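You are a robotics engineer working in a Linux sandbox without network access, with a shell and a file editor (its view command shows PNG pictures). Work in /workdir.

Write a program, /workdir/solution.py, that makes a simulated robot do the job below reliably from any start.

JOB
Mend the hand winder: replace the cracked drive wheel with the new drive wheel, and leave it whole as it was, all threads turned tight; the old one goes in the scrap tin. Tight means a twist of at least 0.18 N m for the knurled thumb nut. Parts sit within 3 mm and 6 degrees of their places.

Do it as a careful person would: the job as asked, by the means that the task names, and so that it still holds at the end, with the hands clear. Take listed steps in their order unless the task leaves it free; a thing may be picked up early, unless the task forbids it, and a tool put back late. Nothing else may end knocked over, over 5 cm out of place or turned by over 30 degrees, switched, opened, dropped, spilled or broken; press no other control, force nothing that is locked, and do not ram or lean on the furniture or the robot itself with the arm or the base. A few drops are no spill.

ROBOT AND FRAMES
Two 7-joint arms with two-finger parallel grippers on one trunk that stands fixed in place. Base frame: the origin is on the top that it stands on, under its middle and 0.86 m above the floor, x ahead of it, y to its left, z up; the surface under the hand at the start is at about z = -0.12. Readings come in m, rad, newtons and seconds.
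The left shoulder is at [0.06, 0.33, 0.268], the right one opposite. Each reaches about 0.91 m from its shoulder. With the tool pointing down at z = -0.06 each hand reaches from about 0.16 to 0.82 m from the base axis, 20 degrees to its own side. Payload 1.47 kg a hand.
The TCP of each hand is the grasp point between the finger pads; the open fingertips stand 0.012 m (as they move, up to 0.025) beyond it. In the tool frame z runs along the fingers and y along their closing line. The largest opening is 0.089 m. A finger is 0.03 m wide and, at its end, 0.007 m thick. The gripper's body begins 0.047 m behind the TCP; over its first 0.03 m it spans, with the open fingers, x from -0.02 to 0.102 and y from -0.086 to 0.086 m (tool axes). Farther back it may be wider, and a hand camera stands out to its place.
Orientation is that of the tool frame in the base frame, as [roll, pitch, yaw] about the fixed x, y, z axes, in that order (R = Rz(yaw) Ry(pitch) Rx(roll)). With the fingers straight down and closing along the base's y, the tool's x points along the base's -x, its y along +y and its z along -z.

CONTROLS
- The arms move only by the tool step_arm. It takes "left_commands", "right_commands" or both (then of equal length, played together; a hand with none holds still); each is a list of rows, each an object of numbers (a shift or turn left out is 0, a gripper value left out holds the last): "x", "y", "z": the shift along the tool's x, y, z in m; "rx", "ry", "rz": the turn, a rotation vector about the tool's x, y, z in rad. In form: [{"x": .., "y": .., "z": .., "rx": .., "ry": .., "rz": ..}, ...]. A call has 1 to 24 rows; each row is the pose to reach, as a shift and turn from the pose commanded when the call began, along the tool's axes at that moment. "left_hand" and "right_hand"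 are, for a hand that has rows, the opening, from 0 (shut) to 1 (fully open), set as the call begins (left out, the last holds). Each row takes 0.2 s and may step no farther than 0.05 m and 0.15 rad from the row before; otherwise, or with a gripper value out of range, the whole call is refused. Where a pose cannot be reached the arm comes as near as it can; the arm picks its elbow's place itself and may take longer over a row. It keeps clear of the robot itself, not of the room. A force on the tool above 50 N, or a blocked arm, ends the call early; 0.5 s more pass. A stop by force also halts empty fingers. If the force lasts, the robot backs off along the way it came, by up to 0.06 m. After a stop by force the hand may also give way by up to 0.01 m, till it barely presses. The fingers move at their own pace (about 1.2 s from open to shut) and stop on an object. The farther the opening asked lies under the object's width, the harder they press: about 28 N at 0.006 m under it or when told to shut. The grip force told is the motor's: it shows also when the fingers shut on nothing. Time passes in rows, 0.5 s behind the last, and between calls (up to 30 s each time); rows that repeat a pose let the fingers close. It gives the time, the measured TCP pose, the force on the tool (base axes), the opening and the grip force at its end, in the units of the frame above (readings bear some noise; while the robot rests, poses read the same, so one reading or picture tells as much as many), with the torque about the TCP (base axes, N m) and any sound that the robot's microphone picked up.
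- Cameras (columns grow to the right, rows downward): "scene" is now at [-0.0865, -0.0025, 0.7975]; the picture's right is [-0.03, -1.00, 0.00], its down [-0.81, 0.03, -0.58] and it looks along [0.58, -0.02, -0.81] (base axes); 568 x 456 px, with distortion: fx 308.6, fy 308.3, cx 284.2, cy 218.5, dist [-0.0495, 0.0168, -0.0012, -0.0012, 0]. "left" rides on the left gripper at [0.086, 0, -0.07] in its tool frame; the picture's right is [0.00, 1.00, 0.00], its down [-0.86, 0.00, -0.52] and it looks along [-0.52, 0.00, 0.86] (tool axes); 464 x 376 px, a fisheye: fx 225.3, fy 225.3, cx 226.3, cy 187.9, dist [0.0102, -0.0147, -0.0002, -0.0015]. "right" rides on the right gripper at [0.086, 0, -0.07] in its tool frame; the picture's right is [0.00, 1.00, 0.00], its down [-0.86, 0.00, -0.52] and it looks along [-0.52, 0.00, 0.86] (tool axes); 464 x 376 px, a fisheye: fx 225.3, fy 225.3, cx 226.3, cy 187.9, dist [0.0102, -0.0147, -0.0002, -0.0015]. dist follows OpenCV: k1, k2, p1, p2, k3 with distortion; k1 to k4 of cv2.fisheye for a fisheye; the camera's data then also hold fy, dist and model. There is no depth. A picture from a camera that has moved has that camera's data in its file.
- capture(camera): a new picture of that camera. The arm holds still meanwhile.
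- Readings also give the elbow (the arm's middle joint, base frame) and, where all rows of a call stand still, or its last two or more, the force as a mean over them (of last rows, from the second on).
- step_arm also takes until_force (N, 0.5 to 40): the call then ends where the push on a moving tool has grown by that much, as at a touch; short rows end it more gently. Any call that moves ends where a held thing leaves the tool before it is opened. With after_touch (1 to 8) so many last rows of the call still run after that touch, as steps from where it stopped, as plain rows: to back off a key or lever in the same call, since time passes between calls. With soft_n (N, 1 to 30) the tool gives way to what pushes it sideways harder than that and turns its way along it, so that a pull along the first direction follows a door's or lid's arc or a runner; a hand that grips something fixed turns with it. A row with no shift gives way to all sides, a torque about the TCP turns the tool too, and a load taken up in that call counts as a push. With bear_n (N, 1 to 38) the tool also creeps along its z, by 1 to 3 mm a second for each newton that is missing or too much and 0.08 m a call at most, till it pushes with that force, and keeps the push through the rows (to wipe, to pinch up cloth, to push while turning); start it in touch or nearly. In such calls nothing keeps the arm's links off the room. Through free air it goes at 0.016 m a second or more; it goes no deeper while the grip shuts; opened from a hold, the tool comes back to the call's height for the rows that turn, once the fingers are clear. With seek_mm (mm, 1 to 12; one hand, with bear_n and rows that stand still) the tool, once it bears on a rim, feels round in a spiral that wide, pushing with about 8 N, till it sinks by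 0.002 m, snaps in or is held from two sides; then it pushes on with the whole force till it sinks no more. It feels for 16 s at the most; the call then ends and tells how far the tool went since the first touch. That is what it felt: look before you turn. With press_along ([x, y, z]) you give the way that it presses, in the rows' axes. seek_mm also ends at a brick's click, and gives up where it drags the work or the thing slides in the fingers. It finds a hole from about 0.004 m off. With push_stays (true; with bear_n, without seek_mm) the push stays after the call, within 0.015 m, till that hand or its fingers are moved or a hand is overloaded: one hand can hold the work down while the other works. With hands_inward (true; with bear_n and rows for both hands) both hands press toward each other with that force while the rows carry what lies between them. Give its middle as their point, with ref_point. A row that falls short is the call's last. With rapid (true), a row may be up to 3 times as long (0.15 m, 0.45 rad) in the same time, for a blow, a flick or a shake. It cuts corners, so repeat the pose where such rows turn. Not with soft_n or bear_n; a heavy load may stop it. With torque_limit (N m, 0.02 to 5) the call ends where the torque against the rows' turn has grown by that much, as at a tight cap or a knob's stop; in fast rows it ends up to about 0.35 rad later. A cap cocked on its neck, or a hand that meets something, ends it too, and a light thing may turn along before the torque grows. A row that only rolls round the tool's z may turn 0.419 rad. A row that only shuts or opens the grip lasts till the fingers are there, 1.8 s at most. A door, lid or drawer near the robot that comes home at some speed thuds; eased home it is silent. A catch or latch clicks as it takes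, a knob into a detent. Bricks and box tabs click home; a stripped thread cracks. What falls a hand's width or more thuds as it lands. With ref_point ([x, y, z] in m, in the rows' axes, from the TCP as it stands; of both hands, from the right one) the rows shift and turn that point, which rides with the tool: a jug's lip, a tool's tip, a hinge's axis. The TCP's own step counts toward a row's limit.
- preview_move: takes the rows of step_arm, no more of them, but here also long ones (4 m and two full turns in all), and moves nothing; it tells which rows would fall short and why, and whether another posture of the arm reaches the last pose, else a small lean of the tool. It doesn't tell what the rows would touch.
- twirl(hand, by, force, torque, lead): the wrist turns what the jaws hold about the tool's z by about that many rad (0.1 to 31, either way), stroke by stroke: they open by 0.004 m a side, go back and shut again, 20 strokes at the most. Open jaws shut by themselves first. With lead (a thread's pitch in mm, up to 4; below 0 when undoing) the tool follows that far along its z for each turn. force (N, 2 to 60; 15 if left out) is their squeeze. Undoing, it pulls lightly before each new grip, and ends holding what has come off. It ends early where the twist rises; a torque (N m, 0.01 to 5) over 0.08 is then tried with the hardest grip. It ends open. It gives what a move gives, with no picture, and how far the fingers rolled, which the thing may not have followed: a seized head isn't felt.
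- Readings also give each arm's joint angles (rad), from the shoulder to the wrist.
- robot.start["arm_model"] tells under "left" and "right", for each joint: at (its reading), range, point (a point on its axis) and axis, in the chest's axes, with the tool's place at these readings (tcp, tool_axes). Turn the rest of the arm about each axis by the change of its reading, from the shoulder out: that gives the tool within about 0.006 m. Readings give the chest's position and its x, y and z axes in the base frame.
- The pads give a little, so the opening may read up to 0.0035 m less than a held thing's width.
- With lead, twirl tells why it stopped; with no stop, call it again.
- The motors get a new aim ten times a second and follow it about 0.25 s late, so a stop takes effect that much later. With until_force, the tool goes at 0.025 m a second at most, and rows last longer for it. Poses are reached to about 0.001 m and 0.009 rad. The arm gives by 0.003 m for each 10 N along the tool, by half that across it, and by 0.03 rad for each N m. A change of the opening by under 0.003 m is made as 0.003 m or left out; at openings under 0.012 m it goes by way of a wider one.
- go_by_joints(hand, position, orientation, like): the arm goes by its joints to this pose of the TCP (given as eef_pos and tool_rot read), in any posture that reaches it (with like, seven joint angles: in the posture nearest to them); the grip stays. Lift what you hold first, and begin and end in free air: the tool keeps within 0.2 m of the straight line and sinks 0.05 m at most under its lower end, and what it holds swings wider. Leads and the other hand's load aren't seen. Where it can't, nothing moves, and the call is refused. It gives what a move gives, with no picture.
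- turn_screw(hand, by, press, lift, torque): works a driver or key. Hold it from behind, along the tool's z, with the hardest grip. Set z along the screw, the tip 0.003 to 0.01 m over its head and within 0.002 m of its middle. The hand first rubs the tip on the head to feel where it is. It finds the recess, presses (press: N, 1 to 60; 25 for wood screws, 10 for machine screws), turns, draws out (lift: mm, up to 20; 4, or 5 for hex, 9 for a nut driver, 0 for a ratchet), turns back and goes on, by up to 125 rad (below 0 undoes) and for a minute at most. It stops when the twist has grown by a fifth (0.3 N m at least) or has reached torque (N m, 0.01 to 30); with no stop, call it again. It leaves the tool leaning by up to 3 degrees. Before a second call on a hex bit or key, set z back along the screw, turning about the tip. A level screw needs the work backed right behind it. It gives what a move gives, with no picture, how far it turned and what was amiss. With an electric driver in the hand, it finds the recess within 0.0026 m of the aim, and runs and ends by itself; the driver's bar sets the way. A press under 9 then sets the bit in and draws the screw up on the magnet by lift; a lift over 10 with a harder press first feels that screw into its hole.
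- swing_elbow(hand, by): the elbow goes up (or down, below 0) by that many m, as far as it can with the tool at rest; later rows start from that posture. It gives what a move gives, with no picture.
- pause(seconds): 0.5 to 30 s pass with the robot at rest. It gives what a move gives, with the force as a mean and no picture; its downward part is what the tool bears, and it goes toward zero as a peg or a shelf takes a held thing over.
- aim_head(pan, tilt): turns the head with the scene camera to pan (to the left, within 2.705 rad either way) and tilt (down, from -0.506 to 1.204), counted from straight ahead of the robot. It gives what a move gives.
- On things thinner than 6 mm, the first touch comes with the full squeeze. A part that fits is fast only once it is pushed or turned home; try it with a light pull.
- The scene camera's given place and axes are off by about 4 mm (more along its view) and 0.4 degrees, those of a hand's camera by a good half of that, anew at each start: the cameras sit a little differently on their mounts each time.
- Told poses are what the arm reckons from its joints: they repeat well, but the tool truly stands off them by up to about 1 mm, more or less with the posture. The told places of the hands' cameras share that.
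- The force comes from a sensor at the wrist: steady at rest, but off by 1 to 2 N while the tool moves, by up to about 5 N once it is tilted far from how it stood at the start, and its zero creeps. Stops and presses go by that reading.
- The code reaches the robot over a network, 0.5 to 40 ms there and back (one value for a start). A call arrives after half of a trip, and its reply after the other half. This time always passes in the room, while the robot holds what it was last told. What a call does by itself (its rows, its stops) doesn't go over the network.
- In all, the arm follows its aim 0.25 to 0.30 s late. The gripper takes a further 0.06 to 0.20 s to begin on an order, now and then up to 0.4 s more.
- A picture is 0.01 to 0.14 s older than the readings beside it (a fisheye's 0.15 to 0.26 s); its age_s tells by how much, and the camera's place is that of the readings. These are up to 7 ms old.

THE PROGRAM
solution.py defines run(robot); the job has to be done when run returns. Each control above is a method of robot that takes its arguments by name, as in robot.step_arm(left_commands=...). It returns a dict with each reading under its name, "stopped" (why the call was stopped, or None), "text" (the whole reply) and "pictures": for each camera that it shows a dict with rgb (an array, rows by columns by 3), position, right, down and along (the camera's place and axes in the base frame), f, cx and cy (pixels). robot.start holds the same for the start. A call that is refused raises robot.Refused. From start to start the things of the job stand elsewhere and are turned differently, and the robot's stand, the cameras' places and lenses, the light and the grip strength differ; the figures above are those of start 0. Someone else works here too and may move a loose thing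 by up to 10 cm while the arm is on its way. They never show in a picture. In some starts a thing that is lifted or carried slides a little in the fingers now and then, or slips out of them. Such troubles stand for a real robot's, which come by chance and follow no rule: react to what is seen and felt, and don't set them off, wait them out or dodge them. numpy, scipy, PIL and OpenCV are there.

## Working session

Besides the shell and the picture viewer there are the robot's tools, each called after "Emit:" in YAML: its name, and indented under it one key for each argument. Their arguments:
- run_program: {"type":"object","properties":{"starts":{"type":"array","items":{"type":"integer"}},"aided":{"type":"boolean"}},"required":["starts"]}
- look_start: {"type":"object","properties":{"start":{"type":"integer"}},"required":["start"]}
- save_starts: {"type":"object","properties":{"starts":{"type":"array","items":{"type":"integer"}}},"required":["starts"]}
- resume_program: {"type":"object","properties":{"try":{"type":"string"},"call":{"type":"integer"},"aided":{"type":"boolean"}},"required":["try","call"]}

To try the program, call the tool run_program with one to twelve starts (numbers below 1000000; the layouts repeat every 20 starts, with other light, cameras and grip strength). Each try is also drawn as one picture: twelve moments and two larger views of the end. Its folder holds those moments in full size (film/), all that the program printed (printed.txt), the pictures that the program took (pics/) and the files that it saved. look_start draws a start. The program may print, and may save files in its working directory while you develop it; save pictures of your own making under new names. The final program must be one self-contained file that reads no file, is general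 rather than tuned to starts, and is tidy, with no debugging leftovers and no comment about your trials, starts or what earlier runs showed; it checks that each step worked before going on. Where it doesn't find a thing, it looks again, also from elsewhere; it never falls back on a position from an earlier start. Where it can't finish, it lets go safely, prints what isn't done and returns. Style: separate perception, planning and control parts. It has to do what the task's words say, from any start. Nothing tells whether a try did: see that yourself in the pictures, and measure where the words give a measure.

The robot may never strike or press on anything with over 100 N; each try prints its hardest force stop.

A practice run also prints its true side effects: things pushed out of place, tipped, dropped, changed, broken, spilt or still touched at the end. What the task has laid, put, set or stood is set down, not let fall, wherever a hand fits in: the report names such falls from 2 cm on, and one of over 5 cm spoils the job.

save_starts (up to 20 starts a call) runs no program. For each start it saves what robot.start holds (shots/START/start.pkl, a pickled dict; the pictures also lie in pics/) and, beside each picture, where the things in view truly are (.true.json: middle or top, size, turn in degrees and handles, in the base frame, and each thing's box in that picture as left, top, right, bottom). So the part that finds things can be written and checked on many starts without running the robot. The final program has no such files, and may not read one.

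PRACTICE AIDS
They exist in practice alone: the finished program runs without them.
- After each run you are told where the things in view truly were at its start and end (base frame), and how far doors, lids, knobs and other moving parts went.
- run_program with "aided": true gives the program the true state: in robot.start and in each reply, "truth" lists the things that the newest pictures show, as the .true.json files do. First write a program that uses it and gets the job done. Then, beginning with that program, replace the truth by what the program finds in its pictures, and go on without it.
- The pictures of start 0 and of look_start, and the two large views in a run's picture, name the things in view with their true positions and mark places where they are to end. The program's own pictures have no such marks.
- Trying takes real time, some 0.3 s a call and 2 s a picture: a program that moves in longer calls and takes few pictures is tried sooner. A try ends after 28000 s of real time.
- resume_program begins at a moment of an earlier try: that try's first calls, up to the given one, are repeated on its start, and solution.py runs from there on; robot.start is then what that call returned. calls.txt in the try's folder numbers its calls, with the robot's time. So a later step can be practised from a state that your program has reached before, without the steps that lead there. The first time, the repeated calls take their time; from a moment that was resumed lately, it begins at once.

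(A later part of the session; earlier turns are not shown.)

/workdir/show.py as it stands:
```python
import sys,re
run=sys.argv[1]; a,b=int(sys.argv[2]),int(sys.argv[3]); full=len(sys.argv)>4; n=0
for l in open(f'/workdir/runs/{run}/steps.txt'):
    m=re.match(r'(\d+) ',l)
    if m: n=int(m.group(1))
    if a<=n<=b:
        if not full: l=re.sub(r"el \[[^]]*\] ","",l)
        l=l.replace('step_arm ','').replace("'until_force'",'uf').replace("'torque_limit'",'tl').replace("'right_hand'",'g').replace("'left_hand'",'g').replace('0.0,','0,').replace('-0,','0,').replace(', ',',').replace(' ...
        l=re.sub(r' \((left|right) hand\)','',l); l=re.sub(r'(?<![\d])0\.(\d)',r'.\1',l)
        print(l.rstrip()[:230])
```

```bash
cd /workdir && python show.py 014_start13 625 690; echo; python show.py 014_start13 835 850
```

```text
625 964.8 l 15 [0,0,-.0003,0,0,5.9] -> [.3294,.0105,.0854] [3.14,.009,2.451] q7 -2.93 F [.9,.8,.0] T [-.12,.14,.0] gap .0339
626 966.2 l 1 [0,0,0,0,0,.0] {g: .0} -> [.3292,.0103,.0855] [3.14,.009,2.461] q7 -2.92 F [0,1.1,.5] T [-.18,.08,.0] gap .0256
627 969.9 l 15 [0,0,-.0009,0,0,-5.87] -> [.3293,.0103,.0867] [-3.141,.002,2.044] q7 2.927 F [.9,1.0,.3] T [-.14,.16,-.02] gap .0256
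628 971.0 l 1 [0,0,0,0,0,.0] {g: .383} -> [.3293,.0103,.0866] [-3.141,.002,2.046] q7 2.929 F [1.0,1.1,-.2] T [-.16,.15,.01] gap .0344
629 974.6 l 15 [0,0,-.0001,0,0,5.879] -> [.3292,.0107,.0869] [-3.138,.005,2.442] q7 -2.943 F [.7,.9,.0] T [-.13,.09,.01] gap .0344
630 976.0 l 1 [0,0,0,0,0,.0] {g: .0} -> [.3291,.0105,.087] [-3.138,.005,2.45] q7 -2.934 F [.2,.7,.2] T [-.16,.11,.0] gap .0259
631 979.6 l 15 [0,0,-.0009,0,0,-5.884] -> [.3293,.0103,.0878] [3.139,.003,2.047] q7 2.936 F [.8,.7,.4] T [-.12,.15,.02] gap .0259
632 980.8 l 1 [0,0,0,0,0,.0] {g: .383} -> [.3293,.0103,.0878] [3.139,.003,2.047] q7 2.934 F [.8,1.1,-.1] T [-.15,.11,.01] gap .0339
633 984.4 l 15 [0,0,.0002,0,0,5.884] -> [.3294,.011,.087] [-3.141,.007,2.44] q7 -2.934 F [.5,.9,-.6] T [-.11,.08,.01] gap .0339
634 985.8 l 1 [0,0,0,0,0,.0] {g: .0} -> [.3292,.0107,.0883] [3.142,.009,2.449] q7 -2.927 F [-.8,-.3,.3] T [-.17,.09,-.01] gap .0256
635 989.4 l 15 [0,0,-.0009,0,0,-5.877] -> [.3294,.0105,.0891] [3.14,.002,2.042] q7 2.934 F [.6,1.0,.2] T [-.21,.1,-.01] gap .0256
636 990.6 l 1 [0,0,0,0,0,.0] {g: .383} -> [.3294,.0105,.089] [3.14,.002,2.041] q7 2.934 F [1.1,1.1,.0] T [-.17,.15,.0] gap .0336
637 994.3 l 15 [0,0,.0004,0,0,5.884] -> [.3297,.0106,.0879] [-3.14,.007,2.435] q7 -2.939 F [.7,.8,.0] T [-.12,.1,.0] gap .0336
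638 995.7 l 1 [0,0,0,0,0,.0] {g: .0} -> [.3295,.0104,.088] [-3.138,.007,2.435] q7 -2.939 F [-.5,-.2,.2] T [-.13,.08,.0] gap .0256
639 999.5 l 15 [0,0,-.0009,0,0,-5.889] -> [.3296,.0102,.0889] [3.14,.005,2.047] q7 2.941 F [.6,.5,.1] T [-.13,.13,.02] gap .0256
640 1000.8 l 5 [0,0,-.004,0,0,.0] {uf: 3} -> [.3296,.0102,.0889] [3.14,.005,2.045] q7 2.939 F [.5,.8,-.2] T [-.12,.11,.02] gap .0256 row 4: TOUCH; ,as far along as the tool got
641 1001.8 l 1 [0,0,0,0,0,.0] {g: .383} -> [.3297,.0101,.0889] [3.14,.005,2.045] q7 2.939 F [.8,1.1,-.1] T [-.16,.12,.0] gap .0344
642 1005.4 l 15 [0,0,-.0004,0,0,5.889] -> [.3298,.0103,.0892] [3.14,.005,2.435] q7 -2.934 F [.5,.9,.0] T [-.13,.07,.01] gap .0344
643 1006.8 l 1 [0,0,0,0,0,.0] {g: .0} -> [.3297,.0102,.089] [3.142,.003,2.435] q7 -2.934 F [0,-.3,-.1] T [-.11,.11,-.01] gap .0259
644 1010.4 l 15 [0,0,-.0009,0,0,-5.884] -> [.3292,.0106,.09] [3.14,0,2.038] q7 2.936 F [.6,1.0,-.3] T [-.14,.09,.01] gap .0259
645 1012.0 l 5 [0,0,-.004,0,0,.0] {uf: 3} -> [.3293,.0106,.094] [3.141,.001,2.042] q7 2.929 F [.7,1.0,-.3] T [-.14,.1,.01] gap .0259
646 1013.2 l 3 [0,0,-.004,0,0,.0] {uf: 5} -> [.3293,.0106,.0982] [3.141,.001,2.042] q7 2.925 F [.3,.9,-.9] T [-.12,.03,.0] gap .0259
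647 1015.4 l 8 [0,0,0,0,0,2.925] -> [.3295,.0107,.0987] [-3.14,-.007,-.882] q7 .003 F [.5,1.0,-.2] T [-.12,.07,.01] gap .0259
648 1016.2 l 1 [0,0,0,0,0,.0] -> [.3297,.0104,.0985] [-3.14,-.005,-.882] q7 .007 F [.7,.8,-.4] T [-.12,.1,.0] gap .0259
649 capture left ['g','put_on','take','look']
## see_held ('thumb nut by the core',([-.7,-.1,-.0],[0,0,.0]),'err [-1.5,1.0,-.8] yaw -65.8/74.0 tilt 0/1') cpu .0
## see_held ('thumb nut by the core',([.5,0,-.6],[.3,-.8,.3]),'err [-1.2,.6,-.2] yaw -65.8/74.0 tilt 0/1') cpu .0
650 1018.1 l 6 [.0001,0,-.012,0,0,.0] {uf: 15} -> [.3294,.0106,.1107] [-3.14,-.005,-.882] q7 -.007 F [.4,.8,-.6] T [-.12,.05,.0] gap .0259
651 1019.0 l 1 [.0117,.0164,-.0027,-.0002,.0001,.0385] -> [.3239,-.0092,.1128] [3.142,-.005,-.92] q7 .009 F [.6,.7,-.5] T [-.1,.08,.0] gap .0259
652 1023.0 l 17 [-.0001,-.0005,-.0006,.0146,-.0079,-2.2656] -> [.3244,-.0085,.1135] [-3.136,-.007,1.342] q7 2.271 F [.9,.7,-.5] T [-.1,.12,.0] gap .0259
653 1023.8 l 1 [-.0204,-.0008,-.0001,.0008,-.0018,.0325] -> [.3186,-.028,.1132] [-3.135,-.005,1.311] q7 2.29 F [.2,.8,-.6] T [-.12,.03,.0] gap .0259
654 1024.6 l 1 [0,0,0,0,0,.0] -> [.319,-.0277,.1134] [-3.135,-.006,1.313] q7 2.288 F [.4,.9,-.4] T [-.13,.06,.01] gap .0259
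655 capture left ['g','put_on','peek','look']
## see_held ('thumb nut by the core',([.8,-.1,.1],[.1,-1.4,.0]),'err [-1.2,1.1,-.4] yaw 59.9/-160.0 tilt 0/1') cpu .0
## see_slide (True,'thumb nut by the core','err [-1.5,-.2,-.9] yaw 60.0/-160.0 tilt 0/1') cpu .0
## see_winder (True,'[329.0,101.4,7.0] 89.65 err [-2.0,1.4] -90.0') cpu .3
656 1026.0 l 2 [.0408,-.0005,.0002,0,-.001,.0056] -> [.3289,.0111,.114] [-3.136,-.003,1.303] q7 2.176 F [.6,1.0,-.3] T [-.14,.09,.01] gap .0259
## insert thumb nut by the core
657 1028.0 l 7 [.0007,-.0001,.0137,.001,.002,-.0045] {uf: 5} -> [.3287,.0121,.0998] [-3.135,-.007,1.313] q7 2.197 F [.7,.8,-.5] T [-.11,.1,.01] gap .0259
658 1029.0 l 2 [-.0002,.0003,.003,0,-.002,.0056] {uf: 5} -> [.3291,.012,.0964] [-3.135,-.005,1.304] q7 2.19 F [.7,.7,-.3] T [-.1,.1,.01] gap .0259
659 1030.0 l 2 [-.0002,-.0002,.0026,0,0,-.0034] {uf: 5} -> [.3291,.012,.0939] [-3.135,-.005,1.304] q7 2.194 F [.5,.7,-.4] T [-.09,.07,.01] gap .0259
660 1031.3 l 8 [-.0002,-.0001,.0156,0,0,-.0034] {uf: 3} -> [.3293,.0117,.0921] [-3.135,-.005,1.304] q7 2.196 F [1.0,.6,.1] T [-.12,.11,.01] gap .0259 row 3: TOUCH; ,as far along as the tool got
661 1032.9 l 5 [.0001,-.0005,-.0082,0,0,-.0034] {uf: 15} -> [.3288,.012,.1] [-3.135,-.005,1.312] q7 2.196 F [.9,1.1,-.6] T [-.15,.12,.01] gap .0259
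662 1033.7 l 1 [0,0,0,0,0,.0] -> [.3288,.0121,.0998] [-3.134,-.007,1.312] q7 2.196 F [.7,1.2,-.6] T [-.17,.1,.0] gap .0259
663 capture left ['put_on','g','insert','look']
## see_held ('thumb nut by the core',([.5,-.1,.0],[-.1,-.6,-.1]),'err [-1.5,.7,-.9] yaw 59.9/-160.0 tilt 0/1') cpu .0
## see_slide (True,'thumb nut by the core','err [-1.7,-.3,-1.5] yaw 59.9/-160.0 tilt 0/1') cpu .0
664 1034.6 l 1 [.001,.0005,-.0005,-.001,-.002,.0046] {uf: 5} -> [.3298,.0124,.1008] [-3.134,-.005,1.312] q7 2.194 F [.8,.9,-.4] T [-.14,.13,.01] gap .0259
665 1035.8 l 3 [.0004,-.0004,.004,-.001,0,.0046] {uf: 5} -> [.3289,.013,.0968] [-3.138,.002,1.304] q7 2.182 F [.8,.9,-.7] T [-.12,.11,.01] gap .0259
666 1036.8 l 2 [.0001,.0006,.003,.003,.007,-.0035] {uf: 5} -> [.3291,.0133,.0941] [-3.133,-.007,1.304] q7 2.19 F [.6,.7,-.2] T [-.1,.09,.01] gap .0259
667 1038.0 l 8 [-.0004,.0006,.0158,-.002,-.002,-.0034] {uf: 3} -> [.3293,.0136,.092] [-3.133,-.007,1.304] q7 2.192 F [.8,.7,-.1] T [-.13,.08,.0] gap .0259 row 3: TOUCH; ,as far along as the tool got
668 1039.6 l 5 [-.0005,.0003,-.0083,-.002,-.002,-.0034] {uf: 15} -> [.3304,.0117,.1005] [-3.133,-.007,1.312] q7 2.196 F [.3,.8,-.7] T [-.12,.04,.0] gap .0259
669 1040.4 l 1 [0,0,0,0,0,.0] -> [.3303,.0119,.1003] [-3.133,-.007,1.312] q7 2.196 F [.6,.9,-.5] T [-.13,.08,.01] gap .0259
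670 capture left ['put_on','g','insert','look']
## see_held ('thumb nut by the core',([.8,-.1,.0],[-.2,-1.2,-.2]),'err [-2.0,.8,-.4] yaw 59.9/-160.0 tilt 0/1') cpu .0
## see_slide (True,'thumb nut by the core','err [-2.2,-.5,-1.0] yaw 59.9/-160.0 tilt 0/1') cpu .0
671 1041.5 l 2 [0,-.0025,0,-.002,-.002,.0046] {uf: 5} -> [.3282,.013,.1008] [-3.136,0,1.306] q7 2.18 F [.9,1.0,-.4] T [-.15,.12,.0] gap .0259
672 1042.7 l 3 [-.0006,-.0002,.004,.001,.005,-.0015] {uf: 5} -> [.3269,.0129,.0964] [-3.133,-.007,1.304] q7 2.192 F [.5,.5,-.6] T [-.08,.06,.01] gap .0259
673 1043.7 l 2 [-.0001,.0011,.0026,-.002,-.002,-.0034] {uf: 5} -> [.3287,.012,.094] [-3.133,-.007,1.314] q7 2.204 F [.5,.8,-.6] T [-.12,.08,.0] gap .0259
674 1044.8 l 8 [.0002,-.0008,.0157,-.002,-.002,.0066] {uf: 3} -> [.3287,.012,.0921] [-3.133,-.007,1.312] q7 2.204 F [.5,.8,.2] T [-.15,.12,.0] gap .0259 row 3: TOUCH; ,as far along as the tool got
675 1046.5 l 5 [.0003,-.001,-.0082,-.002,-.002,.0046] {uf: 15} -> [.3272,.0123,.1004] [3.138,-.004,1.304] q7 2.194 F [.3,1.0,-.5] T [-.14,.05,.0] gap .0259
676 1047.3 l 1 [0,0,0,0,0,.0] -> [.3271,.0123,.1001] [3.14,-.004,1.306] q7 2.194 F [.6,1.0,-.3] T [-.15,.09,.0] gap .0259
677 capture left ['put_on','g','insert','look']
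## see_held ('thumb nut by the core',([.8,.1,-.1],[-.2,-1.3,-.2]),'err [-1.8,1.0,-.5] yaw 59.6/-161.0 tilt 0/1') cpu .0
## see_slide (True,'thumb nut by the core','err [-2.2,-.2,-1.2] yaw 59.6/-161.0 tilt 0/1') cpu .0
678 1048.2 l 1 [-.0011,.0015,-.0002,.0082,.001,-.0015] {uf: 5} -> [.3289,.0114,.1007] [-3.131,-.007,1.306] q7 2.19 F [.7,1.0,-.6] T [-.15,.1,.01] gap .0259
679 1049.2 l 2 [-.0007,-.0004,.0039,-.004,-.002,-.0014] {uf: 5} -> [.3276,.0107,.0969] [-3.136,0,1.305] q7 2.189 F [.8,.6,-.7] T [-.09,.12,.0] gap .0259
680 1050.2 l 2 [.0003,.0006,.0031,.001,.005,-.0025] {uf: 5} -> [.329,.0107,.0938] [-3.131,-.007,1.314] q7 2.208 F [.5,.8,-.6] T [-.11,.07,.0] gap .0259
681 1051.6 l 8 [-.0001,-.0006,.0155,-.004,-.0019,.0066] {uf: 3} -> [.3289,.01,.0892] [-3.138,-.01,1.306] q7 2.215 F [1.5,.5,.3] T [-.15,.16,.03] gap .0259 row 4: TOUCH; ,as far along as the tool got
682 1052.4 l 1 [0,0,.001,0,0,.0] -> [.3289,.01,.0892] [-3.138,-.01,1.306] q7 2.213 F [3.1,-.2,1.3] T [-.16,.16,.0] gap .0259
683 1056.8 l 13 [0,0,.0008,0,0,5.163] {tl: .08} -> [.3291,.0103,.0882] [3.138,-.002,2.424] q7 -2.934 F [3.9,-.3,1.7] T [-.32,.07,.04] gap .0259
684 1059.2 l 1 [0,0,0,0,0,.0] {g: .383} -> [.3291,.0103,.0882] [3.138,-.002,2.422] q7 -2.936 F [.7,1.0,.2] T [-.14,.09,.01] gap .0339
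685 1062.8 l 15 [0,0,-.0003,0,0,-5.886] -> [.3283,.0109,.0874] [3.142,-.01,2.037] q7 2.936 F [.7,.9,.0] T [-.13,.09,.0] gap .0339
686 1064.0 l 1 [0,0,0,0,0,.0] {g: .0} -> [.3288,.0109,.0876] [3.14,-.011,2.03] q7 2.93 F [2.8,2.0,.0] T [-.1,.06,.02] gap .0256
687 1068.1 l 15 [0,0,.0009,0,0,5.88] {tl: .08} -> [.3285,.0109,.0867] [3.138,-.009,2.431] q7 -2.923 F [1.2,1.5,.4] T [-.28,.12,.0] gap .0256
688 1069.1 l 1 [0,0,0,0,0,.0] {g: .383} -> [.3285,.0109,.0867] [3.138,-.009,2.431] q7 -2.923 F [.5,1.1,.2] T [-.16,.08,.01] gap .0344
689 1072.7 l 15 [0,0,-.0009,0,0,-5.873] -> [.3281,.0107,.0877] [3.134,-.012,2.028] q7 2.939 F [.4,.8,.1] T [-.13,.05,.01] gap .0344
690 1074.1 l 1 [0,0,0,0,0,.0] {g: .0} -> [.3285,.0108,.0876] [3.135,-.012,2.027] q7 2.937 F [1.6,1.0,.1] T [-.12,.09,.01] gap .0256

835 capture left ['run','g','put_on','look']
## see_winder (True,'[328.4,101.1,7.0] 89.31 err [-2.6,1.1] -91.0') cpu .4
## height_over_seat ('thumb nut by the core',-.4) cpu .0
## put_on hand crank
836 1246.8 l 2 [.0202,-.0482,-.0001,-.0006,.0003,.0573] -> [.2815,.0333,.1131] [-3.14,-.009,1.457] q7 2.339 F [.6,.9,-.5] T [-.12,.08,.01] gap .0464
837 1249.4 l 10 [-.0004,-.0003,-.0004,-.0042,-.0071,1.2893] -> [.2808,.0327,.1136] [-3.142,0,.168] q7 1.058 F [.4,1.2,-.4] T [-.16,.05,.01] gap .0464
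838 1250.6 l 3 [-.0753,-.0361,.0001,.0026,-.0019,.1666] {g: .833} -> [.2005,.0555,.1135] [-3.135,.003,.002] q7 .976 F [.8,.7,.1] T [-.11,.1,.01] gap .0744
839 1251.5 l 1 [0,0,0,0,0,.0] -> [.201,.0552,.1136] [-3.135,.007,.004] q7 .974 F [.7,.7,-.3] T [-.1,.09,.01] gap .0744
840 capture left ['put_on','take','find','look']
## see_part (True,'hand crank',[200.1,56.2,7.0],'err [-1.8,1.2,-1.0] yaw -179.7/.0 tilt 0/0') cpu .5
841 1252.8 l 1 [-.0007,-.0008,0,-.0046,.005,-.0017] -> [.2,.0561,.1138] [-3.142,-.004,.003] q7 .979 F [.7,.6,-.2] T [-.09,.09,.01] gap .0744
842 1257.6 l 21 [-.0001,-.0001,.0768,.0024,-.006,-.0027] {uf: 5} -> [.1999,.0567,.0375] [3.141,.004,.004] q7 1.026 F [.9,.8,.5] T [-.11,.09,-.01] gap .0744
843 1258.7 l 4 [.0003,.0005,.0065,.0026,.002,-.0017] {uf: 5} -> [.1999,.0564,.0374] [-3.14,.004,.004] q7 1.03 F [.3,1.0,1.1] T [-.05,.05,.0] gap .0744 row 3: TOUCH; ,as far along as the tool got
## TROUBLE the fingers met something on their way to the hand crank
## recover
844 1260.0 l 1 [0,0,0,0,0,.0] {g: 1.0} -> [.1999,.0565,.0373] [-3.14,.004,.004] q7 1.03 F [.7,1.0,-.3] T [-.15,.08,.0] gap .0883
845 1261.0 l 2 [-.0003,-.0001,-.0761,0,0,.0] -> [.1993,.0559,.1132] [3.138,.002,.004] q7 .963 F [.6,.6,.2] T [-.1,.08,.0] gap .0883
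## put_on hand crank
846 1262.4 l 1 [.001,-.0001,-.0002,.0056,0,-.0017] {g: .833} -> [.2008,.0563,.1138] [-3.133,.007,.005] q7 .969 F [.6,.8,-.5] T [-.12,.07,.01] gap .0736
847 1263.2 l 1 [0,0,0,0,0,.0] -> [.2008,.0563,.1138] [-3.133,.007,.005] q7 .969 F [.9,.9,-.3] T [-.14,.12,.0] gap .0736
848 capture left ['put_on','take','find','look']
## see_part (True,'hand crank',[206.3,123.5,7.0],'err [-1.7,.5,-1.0] yaw 176.7/-3.0 tilt 0/0') cpu 1.3
849 1265.6 l 2 [.0058,-.0672,.0009,-.0084,.0073,.0626] {g: .833} -> [.2058,.1237,.1127] [3.136,-.005,-.054] q7 .78 F [.3,1.0,-.5] T [-.14,.03,.0] gap .0736
850 1266.5 l 1 [0,0,0,0,0,.0] -> [.2059,.1232,.1129] [3.14,-.005,-.052] q7 .784 F [.5,1.0,-.2] T [-.14,.06,.0] gap .0736
```

```bash
cd /workdir && grep -h "^##" runs/014_start13/steps.txt | cut -c1-170 | head -120
```

```text
## range_winder (np.True_, '[330.6, 95.8, 11.2] 89.98 err [-1.4, -4.2] -90.0') cpu 4.9
## range_winder (np.True_, '[330.9, 96.6, 10.7] 90.04 err [-1.1, -3.4] -90.0') cpu 4.5
## see_layout (np.True_, [[320.8, 96.0], [406.1, -154.8], [150.9, -132.5]]) cpu 4.7
## see_winder (True, '[328.8, 99.7, 7.0] 90.19 err [-3.2, -0.3] -90.0') cpu 0.4
## calibrate ([-2.7, 0.2, 3.8, -0.0, 0.2, -0.1], '[330.5, 99.9, 7.0] 90.08 err [-1.5, -0.1] -90.0') cpu 1.0
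## take_off winding core
## see_winder (True, '[330.3, 99.9, 7.0] 90.06 err [-1.7, -0.1] -90.0') cpu 0.4
## see_held ('winding core', ([-0.7, 0.5, -0.0], [-0.0, 0.0, 0.0]), 'err [-1.7, 0.0, -1.0] yaw 90.1/-90.0 tilt 0/1') cpu 0.0
## see_held ('winding core', ([0.4, 0.2, -0.6], [-15.0, -0.7, 0.9]), 'err [-1.4, -0.4, -0.4] yaw 90.0/-90.0 tilt 1/1') cpu 0.0
## see_held ('winding core', ([-0.2, 0.0, -0.0], [-5.4, -0.1, 2.4]), 'err [-1.6, 0.7, -0.5] yaw 89.9/-90.0 tilt 1/1') cpu 0.0
## see_slide (True, 'winding core', 'err [-2.1, 0.9, -1.1] yaw 90.1/-90.0 tilt 0/1') cpu 0.0
## see_part (True, 'winding core', [282.3, -84.8, 7.0], 'err [-1.8, 0.2, -1.0] yaw 90.1/-90.0 tilt 0/0') cpu 0.2
## take_off hand crank
## see_winder (True, '[330.6, 99.7, 7.0] 90.09 err [-1.4, -0.3] -90.0') cpu 0.3
## see_held ('hand crank', ([-0.7, 0.2, -0.0], [-0.0, 0.0, 3.5]), 'err [-1.6, 0.6, -1.0] yaw 89.9/-90.0 tilt 0/0') cpu 0.0
## see_held ('hand crank', ([-0.2, 0.0, 0.3], [-0.4, 1.4, 1.2]), 'err [-1.6, 0.8, -1.3] yaw 89.8/-90.0 tilt 0/0') cpu 0.0
## TEXT heard: pop
## see_held ('hand crank', ([0.0, -0.3, 0.1], [-1.0, 0.4, -2.7]), 'err [-2.0, 0.4, -0.6] yaw -179.8/0.0 tilt 0/0') cpu 0.0
## see_slide (True, 'hand crank', 'err [-1.8, 0.1, -0.3] yaw -179.9/0.0 tilt 0/0') cpu 0.0
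## see_part (True, 'hand crank', [200.3, 55.9, 7.0], 'err [-1.7, 0.9, -1.0] yaw -179.9/0.0 tilt 0/0') cpu 0.4
## take_off thumb nut by the crank
## see_winder (True, '[330.5, 99.9, 7.0] 90.14 err [-1.5, -0.1] -90.0') cpu 0.4
## see_held ('thumb nut by the crank', ([-1.3, -0.2, 0.0], [-0.0, -0.0, -0.0]), 'err [-1.7, 0.6, -0.9] yaw 166.1/51.0 tilt 0/1') cpu 0.0
## see_held ('thumb nut by the crank', ([0.7, 0.1, -0.8], [-0.3, -1.5, -0.2]), 'err [-1.0, 0.4, -0.1] yaw 166.1/51.0 tilt 0/1') cpu 0.0
## see_held ('thumb nut by the crank', ([0.3, -0.2, -0.9], [0.3, -0.9, 0.4]), 'err [-1.2, 1.2, -0.1] yaw -179.5/66.0 tilt 0/1') cpu 0.0
## see_slide (True, 'thumb nut by the crank', 'err [-2.2, 1.0, -1.8] yaw -179.5/66.0 tilt 0/1') cpu 0.0
## see_part (True, 'thumb nut by the crank', [221.7, -23.8, 7.0], 'err [-1.3, 1.2, -1.0] yaw -179.9/65.0 tilt 0/0') cpu 0.2
## take_off thumb nut by the core
## see_winder (True, '[330.2, 100.1, 7.0] 90.16 err [-1.8, 0.1] -90.0') cpu 0.3
## see_held ('thumb nut by the core', ([-1.3, -0.2, -0.0], [0.0, 0.0, -0.0]), 'err [-1.6, 1.2, -1.1] yaw 130.0/169.0 tilt 0/0') cpu 0.0
## see_held ('thumb nut by the core', ([0.6, -0.1, -0.7], [0.2, -0.8, 0.3]), 'err [-1.1, 0.8, -0.4] yaw 130.0/169.0 tilt 0/0') cpu 0.0
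## see_held ('thumb nut by the core', ([0.2, 0.3, 0.3], [0.5, -0.6, 0.4]), 'err [-1.5, 0.1, -0.4] yaw 90.3/129.0 tilt 0/0') cpu 0.0
## see_slide (True, 'thumb nut by the core', 'err [-1.3, 1.0, -0.8] yaw 90.3/129.0 tilt 0/0') cpu 0.0
## see_part (True, 'thumb nut by the core', [421.1, -44.5, 7.0], 'err [-1.9, 0.6, -1.0] yaw 90.3/130.0 tilt 0/0') cpu 0.2
## take_off bridge plate
## see_winder (True, '[330.5, 99.8, 7.0] 90.16 err [-1.5, -0.2] -90.0') cpu 0.3
## see_held ('bridge plate', ([-0.7, -0.1, 0.0], [-0.0, 0.0, 0.5]), 'err [-1.4, 0.9, -1.0] yaw 90.2/-90.0 tilt 0/0') cpu 0.0
## see_held ('bridge plate', ([0.0, -0.0, -0.1], [-1.2, -1.7, -0.0]), 'err [-1.4, 0.9, -0.9] yaw 90.2/-90.0 tilt 0/0') cpu 0.0
## see_held ('bridge plate', ([0.3, -0.3, -0.2], [-4.8, -4.3, -0.2]), 'err [-1.5, -0.6, -0.1] yaw -179.5/0.0 tilt 0/0') cpu 0.0
## see_slide (True, 'bridge plate', 'err [-1.8, -0.9, -0.4] yaw -179.5/0.0 tilt 0/0') cpu 0.0
## see_part (True, 'bridge plate', [340.5, 295.3, 7.0], 'err [-1.5, -0.6, -1.0] yaw 179.9/0.0 tilt 0/0') cpu 0.3
## scrap cracked drive wheel
## see_winder (True, '[330.7, 100.6, 7.0] 90.28 err [-1.3, 0.6] -90.0') cpu 0.3
## see_held ('cracked drive wheel', ([-0.4, -0.3, -0.0], [-0.0, -0.0, 0.0]), 'err [-1.0, 0.2, -1.0] yaw 90.3/-90.0 tilt 0/0') cpu 0.0
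## see_held ('cracked drive wheel', ([0.8, -0.0, -1.4], [-1.3, 0.8, 0.3]), 'err [-1.0, -0.6, 0.4] yaw 90.3/-90.0 tilt 0/0') cpu 0.0
## see_held ('cracked drive wheel', ([-0.4, -0.3, -0.2], [-0.1, -1.1, 0.2]), 'err [-1.0, 0.5, -0.5] yaw -179.7/0.0 tilt 0/1') cpu 0.0
## see_slide (True, 'cracked drive wheel', 'err [-1.5, 0.2, -2.1] yaw -179.6/0.0 tilt 0/1') cpu 0.0
## see_tin (True, [405.6, -149.0]) cpu 0.2
## put_on new drive wheel
## see_part (True, 'new drive wheel', [159.2, -126.9, 6.0], 'err [-1.9, 0.9, -1.5] yaw -0.0/-161.0 tilt 25/25') cpu 0.9
## see_part (True, 'new drive wheel', [159.1, -126.1, 4.8], 'err [-1.7, 1.7, -2.6] yaw -0.0/-161.0 tilt 25/25') cpu 0.9
## see_held ('new drive wheel', ([0.2, -0.1, -0.0], [0.0, 0.0, 0.0]), 'err [-1.6, 1.8, -2.5] yaw -0.1/-161.0 tilt 25/25') cpu 0.0
## see_held ('new drive wheel', ([0.6, -0.0, -1.0], [-1.6, 2.0, 0.0]), 'err [-1.5, 1.9, -1.4] yaw -0.1/-161.0 tilt 25/25') cpu 0.0
## see_held ('new drive wheel', ([0.1, 0.5, -0.0], [-0.9, 1.1, 0.3]), 'err [-1.3, 0.4, -1.0] yaw -89.9/108.0 tilt 0/0') cpu 0.0
## see_slide (True, 'new drive wheel', 'err [-0.9, 0.9, -2.0] yaw -89.8/108.0 tilt 0/0') cpu 0.0
## see_winder (True, '[330.2, 100.3, 7.0] 90.15 err [-1.8, 0.3] -90.0') cpu 0.3
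## insert new drive wheel
## see_winder (True, '[330.5, 100.7, 7.0] 90.30 err [-1.5, 0.7] -90.0') cpu 0.3
## height_over_seat ('new drive wheel', -0.4) cpu 0.1
## put_on bridge plate
## see_part (True, 'bridge plate', [339.7, 295.3, 7.0], 'err [-2.2, -0.7, -1.0] yaw 179.9/0.0 tilt 0/0') cpu 0.2
## see_held ('bridge plate', ([0.4, -0.4, 0.0], [-0.0, -0.0, -1.6]), 'err [-2.0, 0.1, -1.0] yaw 180.0/0.0 tilt 0/0') cpu 0.0
## see_held ('bridge plate', ([0.1, -0.0, -0.3], [-2.1, -4.1, 0.1]), 'err [-1.9, 0.1, -0.7] yaw 180.0/0.0 tilt 1/0') cpu 0.0
## see_held ('bridge plate', ([-0.2, 0.7, -0.3], [-1.4, 0.0, 0.4]), 'err [-1.2, 0.5, -0.7] yaw 90.2/-90.0 tilt 0/1') cpu 0.0
## see_slide (True, 'bridge plate', 'err [-0.5, 0.4, -1.2] yaw 90.2/-90.0 tilt 0/1') cpu 0.0
## see_winder (True, '[330.3, 100.9, 7.0] 90.09 err [-1.7, 0.9] -90.0') cpu 0.3
## insert bridge plate
## see_winder (True, '[330.6, 100.4, 7.0] 90.22 err [-1.4, 0.4] -90.0') cpu 0.3
## height_over_seat ('bridge plate', -0.3) cpu 0.1
## put_on thumb nut by the crank
## see_part (True, 'thumb nut by the crank', [222.1, -23.6, 7.0], 'err [-2.0, 1.4, -1.0] yaw -179.9/65.0 tilt 0/0') cpu 0.2
## see_held ('thumb nut by the crank', ([-0.4, -0.0, 0.0], [-0.0, -0.0, -0.0]), 'err [-2.0, 1.1, -1.0] yaw -179.9/65.0 tilt 0/0') cpu 0.0
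## see_held ('thumb nut by the crank', ([0.3, -0.0, -0.4], [-0.5, -0.5, -0.3]), 'err [-1.7, 1.0, -0.6] yaw -179.8/65.0 tilt 0/0') cpu 0.0
## see_held ('thumb nut by the crank', ([1.2, -0.2, -0.1], [-0.3, -1.9, -0.2]), 'err [-1.3, 0.6, 0.0] yaw -60.0/-175.0 tilt 1/0') cpu 0.0
## see_slide (True, 'thumb nut by the crank', 'err [-1.3, 0.3, -0.4] yaw -60.0/-175.0 tilt 0/0') cpu 0.0
## see_winder (True, '[329.8, 100.0, 7.0] 89.99 err [-2.2, 0.0] -90.0') cpu 0.3
## insert thumb nut by the crank
## twist 0.122 cpu 0.0
## twist 0.104 cpu 0.0
## twist 0.132 cpu 0.0
## twist 0.184 cpu 0.0
## twist 0.2 cpu 0.0
## twist 0.21 cpu 0.0
## twist 0.168 cpu 0.0
## twist 0.148 cpu 0.0
## twist 0.144 cpu 0.0
## twist 0.274 cpu 0.0
## see_winder (True, '[329.3, 99.0, 7.0] 90.27 err [-1.7, -1.0] -90.0') cpu 0.3
## height_over_seat ('thumb nut by the crank', 1.1) cpu 0.0
## put_on thumb nut by the core
## see_part (True, 'thumb nut by the core', [421.9, -44.5, 7.0], 'err [-1.2, 0.5, -1.0] yaw 90.3/130.0 tilt 0/0') cpu 0.2
## see_held ('thumb nut by the core', ([-0.5, 0.0, 0.0], [-0.0, -0.0, -0.0]), 'err [-0.4, 1.0, -1.0] yaw 90.3/129.0 tilt 0/0') cpu 0.0
## see_held ('thumb nut by the core', ([0.9, 0.0, -0.7], [-0.1, -2.0, 0.0]), 'err [-0.4, 0.2, -0.3] yaw 90.3/129.0 tilt 0/0') cpu 0.0
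## see_held ('thumb nut by the core', ([0.5, -0.3, -0.5], [-0.5, -0.7, -0.3]), 'err [-0.3, 0.7, -0.2] yaw -104.3/-65.0 tilt 0/1') cpu 0.0
## see_slide (True, 'thumb nut by the core', 'err [-0.4, -0.7, -1.4] yaw -104.3/-65.0 tilt 0/1') cpu 0.0
## see_winder (True, '[329.7, 100.2, 7.0] 90.18 err [-1.3, 0.2] -90.0') cpu 0.4
## insert thumb nut by the core
## twist 0.1 cpu 0.0
## twist 0.122 cpu 0.0
## twist 0.134 cpu 0.0
## twist 0.164 cpu 0.0
## twist 0.208 cpu 0.0
## twist 0.144 cpu 0.0
## twist 0.144 cpu 0.0
## twist 0.128 cpu 0.0
## twist 0.244 cpu 0.0
## twist 0.212 cpu 0.0
## twist 0.214 cpu 0.0
## twist 0.12 cpu 0.0
## twist 0.152 cpu 0.0
## twist 0.146 cpu 0.0
## twist 0.194 cpu 0.0
## twist 0.148 cpu 0.0
## twist 0.136 cpu 0.0
## twist 0.16 cpu 0.0
## twist 0.136 cpu 0.0
## twist 0.16 cpu 0.0
## twist 0.178 cpu 0.0
## twist 0.152 cpu 0.0
## twist 0.204 cpu 0.0
```

```bash
cd /workdir && grep -n "TROUBLE\|recover" runs/014_start14/steps.txt | head -20; python show.py 014_start14 555 630 | cut -c1-200 | awk 'NR<60'
```

```text
606:## TROUBLE the thumb nut by the crank does not get tight
607:## recover 
755:## TROUBLE the thumb nut by the crank does not go on
756:## recover 
762:630 capture right ['g', 'recover', 'park', 'look']
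770:636 capture right ['recover', 'park', 'find', 'look']
950:## TROUBLE the thumb nut by the crank does not get tight
951:## recover 
1103:## TROUBLE the thumb nut by the crank does not go on
1104:## recover 
1110:921 capture right ['g', 'recover', 'park', 'look']
1118:927 capture right ['recover', 'park', 'find', 'look']
555 865.4 r 1 [0,0,-.0035,0,0,.0] -> [.5666,-.1907,-.0061] [3.137,.004,.617] q7 -.316 F [-.1,.1,-1.0] T [0,-.01,-.01] gap .0253
556 866.1 r 1 [.0027,.0188,-.0007,.0001,-.0001,.0314] -> [.5795,-.2033,-.0051] [3.138,.003,.588] q7 -.323 F [-.1,.5,-1.0] T [-.05,-.02,-.02] gap .0253
557 869.3 r 13 [-.0005,.0011,.0003,-.009,.0036,-1.7926] -> [.5797,-.2059,-.0052] [3.133,.005,2.372] q7 -1.869 F [.1,-.3,-.9] T [.04,.03,-.01] gap .0253
558 871.0 r 1 [-.0179,.0001,.0003,.0051,-.0021,.0218] -> [.5927,-.218,-.0058] [-3.138,.01,2.356] q7 -1.876 F [.2,.3,-1.1] T [-.03,.02,-.01] gap .0253
559 871.8 r 1 [0,0,0,0,0,.0] -> [.5927,-.218,-.0057] [-3.138,.012,2.356] q7 -1.876 F [.1,.3,-.9] T [-.04,0,-.02] gap .0253
560 capture right ['g','put_on','peek','look']
## see_held ('thumb nut by the crank',([2.3,-1.1,-1.9],[-.3,-4.1,-.0]),'err [-.6,-1.5,.2] yaw 30.0/-123.0 tilt 0/1') cpu .0
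## see_slide (True,'thumb nut by the crank','err [-1.8,-.5,1.9] yaw 30.0/-123.0 tilt 1/1') cpu .0
## see_winder (True,'[565.5,-101.3,-111.8] -90.39 err [-1.5,-.3] 90.0') cpu .3
561 873.7 r 1 [.0377,.0006,-.0009,-.0069,.0091,.007] -> [.5669,-.1922,-.0057] [3.131,0,2.344] q7 -1.813 F [0,.1,-.9] T [-.01,-.01,-.01] gap .0253
## insert thumb nut by the crank
562 876.7 r 8 [.0012,.0004,.0158,.0073,-.0028,-.005] {uf: 5} -> [.5653,-.19,-.0212] [3.14,.005,2.353] q7 -1.794 F [0,.1,-1.0] T [-.01,-.02,-.01] gap .0253
563 877.9 r 3 [-.0015,.0001,.0038,-.0017,.0021,.004] {uf: 5} -> [.5663,-.1911,-.0251] [3.14,.003,2.344] q7 -1.787 F [-.1,.3,-.9] T [-.03,-.01,-.01] gap .0253
564 878.8 r 2 [0,.0002,.0028,-.0018,.0001,-.005] {uf: 5} -> [.5675,-.1902,-.0272] [3.138,.005,2.354] q7 -1.792 F [-.3,.4,.1] T [-.02,.02,-.02] gap .0253
565 879.8 r 9 [.0003,-.0013,.0162,.0003,.0021,.005] {uf: 3} -> [.5672,-.1906,-.0272] [3.14,.003,2.353] q7 -1.792 F [-.4,-.1,-.1] T [-.01,.01,-.02] gap .0253 row 3: TOUCH; ,as far along as the tool got
566 881.0 r 3 [.0002,-.0008,-.0058,-.0017,.0001,.004] {uf: 15} -> [.5661,-.1909,-.0215] [3.131,0,2.344] q7 -1.796 F [0,.5,-.9] T [-.07,-.01,-.01] gap .0253
567 881.8 r 1 [0,0,0,0,0,.0] -> [.5661,-.1914,-.0219] [3.133,-.002,2.344] q7 -1.798 F [.1,.3,-1.0] T [-.04,.01,-.01] gap .0253
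568 capture right ['put_on','g','insert','look']
## see_held ('thumb nut by the crank',([.8,.1,-.7],[-.2,-2.0,-.2]),'err [-1.8,.1,.6] yaw 29.3/-124.0 tilt 1/0') cpu .0
## see_slide (True,'thumb nut by the crank','err [-2.4,.4,1.7] yaw 29.3/-124.0 tilt 0/0') cpu .0
569 882.5 r 1 [-.0002,.0017,-.0004,.0053,-.0049,-.0051] {uf: 5} -> [.5675,-.1905,-.0211] [3.14,.004,2.353] q7 -1.796 F [-.2,.2,-.8] T [-.02,-.04,-.01] gap .0253
570 883.5 r 2 [.0001,.0001,.0038,-.0017,.0011,.004] {uf: 5} -> [.5672,-.1899,-.025] [3.14,.004,2.353] q7 -1.792 F [.1,.2,-1.1] T [-.03,.01,-.01] gap .0253
571 884.5 r 2 [-.0005,-.0001,.0029,-.0017,.0011,.004] {uf: 5} -> [.5676,-.19,-.0272] [3.14,.004,2.344] q7 -1.782 F [.1,.4,-.5] T [-.03,-.01,-.01] gap .0253
572 885.5 r 9 [-.0001,-.0003,.0162,-.0018,.0011,-.005] {uf: 3} -> [.5676,-.1901,-.0272] [3.14,.004,2.344] q7 -1.784 F [0,.3,-.1] T [-.03,-.01,-.01] gap .0253 row 2: TOUCH; ,as far along as the tool go
573 886.6 r 3 [-.0002,-.0002,-.0058,-.0018,.0011,-.005] {uf: 15} -> [.5675,-.1905,-.0219] [3.14,.004,2.344] q7 -1.789 F [.1,.2,-1.0] T [-.01,.01,-.01] gap .0253
574 887.4 r 1 [0,0,0,0,0,.0] -> [.5676,-.1904,-.0219] [3.14,.004,2.344] q7 -1.789 F [.1,.2,-.9] T [-.01,.01,-.02] gap .0253
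575 capture right ['put_on','g','insert','look']
## see_held ('thumb nut by the crank',([.6,0,-.3],[.6,-1.2,.5]),'err [-1.2,-.3,1.2] yaw 29.3/-124.0 tilt 0/0') cpu .0
## see_slide (True,'thumb nut by the crank','err [-1.9,.3,2.7] yaw 29.3/-124.0 tilt 0/0') cpu .0
576 888.2 r 1 [.0015,-.0009,-.0005,-.0018,.0011,-.005] {uf: 5} -> [.5665,-.1897,-.0209] [3.133,-.002,2.353] q7 -1.803 F [0,.1,-.9] T [-.01,-.01,-.01] gap .0253
577 889.4 r 3 [.0003,-.0006,.004,.0053,-.0049,.0039] {uf: 5} -> [.565,-.1897,-.0251] [3.14,.004,2.353] q7 -1.791 F [.2,0,-.8] T [.01,.03,-.01] gap .0253
578 890.3 r 2 [-.0008,.0005,.0029,-.0017,.0011,.004] {uf: 5} -> [.5661,-.1901,-.0277] [3.139,.004,2.344] q7 -1.782 F [0,.1,-.8] T [-.01,-.02,-.01] gap .0253
579 891.4 r 8 [.0003,-.0001,.0157,-.0008,.0011,-.005] {uf: 3} -> [.5658,-.1904,-.0304] [3.14,.003,2.346] q7 -1.78 F [-.4,.1,-.2] T [-.01,.01,.0] gap .0253 row 3: TOUCH; ,as far along as the tool got
580 893.0 r 5 [.0003,.0004,-.009,-.0018,.0001,-.003] {uf: 15} -> [.566,-.1899,-.0212] [3.138,.005,2.353] q7 -1.792 F [.1,.1,-1.0] T [-.01,0,-.02] gap .0253
581 893.8 r 1 [0,0,0,0,0,.0] -> [.5659,-.1897,-.0214] [3.138,.005,2.353] q7 -1.792 F [.1,0,-.8] T [0,.01,-.01] gap .0253
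582 capture right ['put_on','g','insert','look']
## see_held ('thumb nut by the crank',([.2,.1,-.5],[.2,-.6,.1]),'err [-.4,-.8,.9] yaw 29.8/-123.0 tilt 0/0') cpu .0
## see_slide (True,'thumb nut by the crank','err [-1.6,0,2.2] yaw 29.8/-123.0 tilt 0/0') cpu .0
583 894.6 r 1 [-.001,-.0016,0,.0003,.0021,.004] {uf: 5} -> [.5659,-.1923,-.0215] [3.138,.005,2.344] q7 -1.787 F [.1,.1,-.8] T [-.01,.01,-.01] gap .0253
584 895.5 r 2 [.0009,.0002,.0034,.0002,.0021,-.005] {uf: 5} -> [.5658,-.1909,-.0249] [-3.14,-.002,2.353] q7 -1.798 F [.1,.1,-.9] T [-.01,.01,-.01] gap .0253
585 896.5 r 2 [-.0002,-.0007,.003,-.0049,-.0049,.004] {uf: 5} -> [.5655,-.1921,-.0277] [3.131,0,2.353] q7 -1.798 F [.1,.2,-.8] T [-.02,.01,-.01] gap .0253
586 897.7 r 8 [.0004,.0002,.0157,.0073,-.0029,.004] {uf: 3} -> [.5652,-.1904,-.0307] [3.134,.002,2.344] q7 -1.78 F [.5,.9,-.1] T [-.16,.05,-.03] gap .0253 row 4: TOUCH; ,as far along as the tool got
587 899.3 r 5 [-.001,-.0006,-.0093,.0042,-.0009,-.005] {uf: 15} -> [.5652,-.1925,-.0211] [3.14,.009,2.353] q7 -1.789 F [0,.1,-1.0] T [-.02,0,-.01] gap .0253
588 900.0 r 1 [0,0,0,0,0,.0] -> [.5652,-.1925,-.0212] [3.14,.009,2.353] q7 -1.789 F [0,.1,-1.1] T [-.01,-.02,-.01] gap .0253
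589 capture right ['put_on','g','insert','look']
## see_held ('thumb nut by the crank',([.6,.5,-1.0],[1.2,-1.8,.6]),'err [-1.1,-.1,.7] yaw 29.8/-122.0 tilt 0/0') cpu .0
## see_slide (True,'thumb nut by the crank','err [-2.4,.9,2.4] yaw 29.8/-122.0 tilt 0/0') cpu .0
590 901.0 r 2 [-.0016,.0012,.0013,-.0029,.0079,.0033] {uf: 5} -> [.5677,-.1928,-.0223] [3.138,-.004,2.353] q7 -1.806 F [.1,.2,-1.0] T [-.03,0,-.01] gap .0253
591 902.0 r 2 [.0003,-.0004,.0037,-.0009,-.0051,.0033] {uf: 5} -> [.5665,-.1927,-.0257] [3.133,.004,2.342] q7 -1.787 F [.1,.2,-1.0] T [-.02,.01,-.01] gap .0253
592 903.0 r 2 [-.0006,.0004,.0033,.0041,.0029,-.0077] {uf: 5} -> [.5679,-.1926,-.0277] [3.138,-.004,2.353] q7 -1.803 F [-.7,.1,2.0] T [-.02,.03,-.01] gap .0253
593 904.0 r 9 [.0003,-.0007,.0168,-.0009,-.0051,.0033] {uf: 3} -> [.568,-.1927,-.0277] [3.138,-.004,2.353] q7 -1.801 F [.1,0,-.2] T [-.02,-.01,.0] gap .0253 row 2: TOUCH; ,as far along as the tool got
594 905.1 r 3 [.0005,-.0007,-.0052,-.0009,-.0051,.0033] {uf: 15} -> [.5669,-.1932,-.0224] [3.14,.009,2.351] q7 -1.791 F [-.1,.1,-1.0] T [-.01,-.01,-.01] gap .0253
595 905.9 r 1 [0,0,0,0,0,.0] -> [.5669,-.1932,-.0226] [3.14,.009,2.353] q7 -1.791 F [.1,.1,-.8] T [-.01,.01,-.02] gap .0253
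596 capture right ['put_on','g','insert','look']
## see_held ('thumb nut by the crank',([.2,-.3,-.1],[.5,-.6,.5]),'err [-.8,.1,1.4] yaw 29.8/-122.0 tilt 0/0') cpu .0
## see_slide (True,'thumb nut by the crank','err [-1.7,1.2,3.0] yaw 29.8/-122.0 tilt 0/0') cpu .0
597 906.9 r 2 [.0022,.0025,-.0002,-.0029,.0079,.0033] {uf: 5} -> [.5677,-.1903,-.0228] [3.138,-.003,2.344] q7 -1.792 F [-.1,.1,-1.1] T [0,-.02,-.02] gap .0253
598 907.9 r 2 [.0007,-.0001,.0032,-.0009,-.0041,-.0057] {uf: 5} -> [.5663,-.189,-.0252] [3.133,.004,2.351] q7 -1.787 F [.2,.1,-1.0] T [0,.02,.0] gap .0253
599 909.2 r 2 [-.0012,-.0001,.0038,.0041,.0029,.0013] {uf: 5} -> [.5666,-.1905,-.028] [3.142,-.005,2.353] q7 -1.798 F [-.6,0,.0] T [-.03,.02,-.01] gap .0253 row 2: TOUCH; ,as far along as the tool got
```

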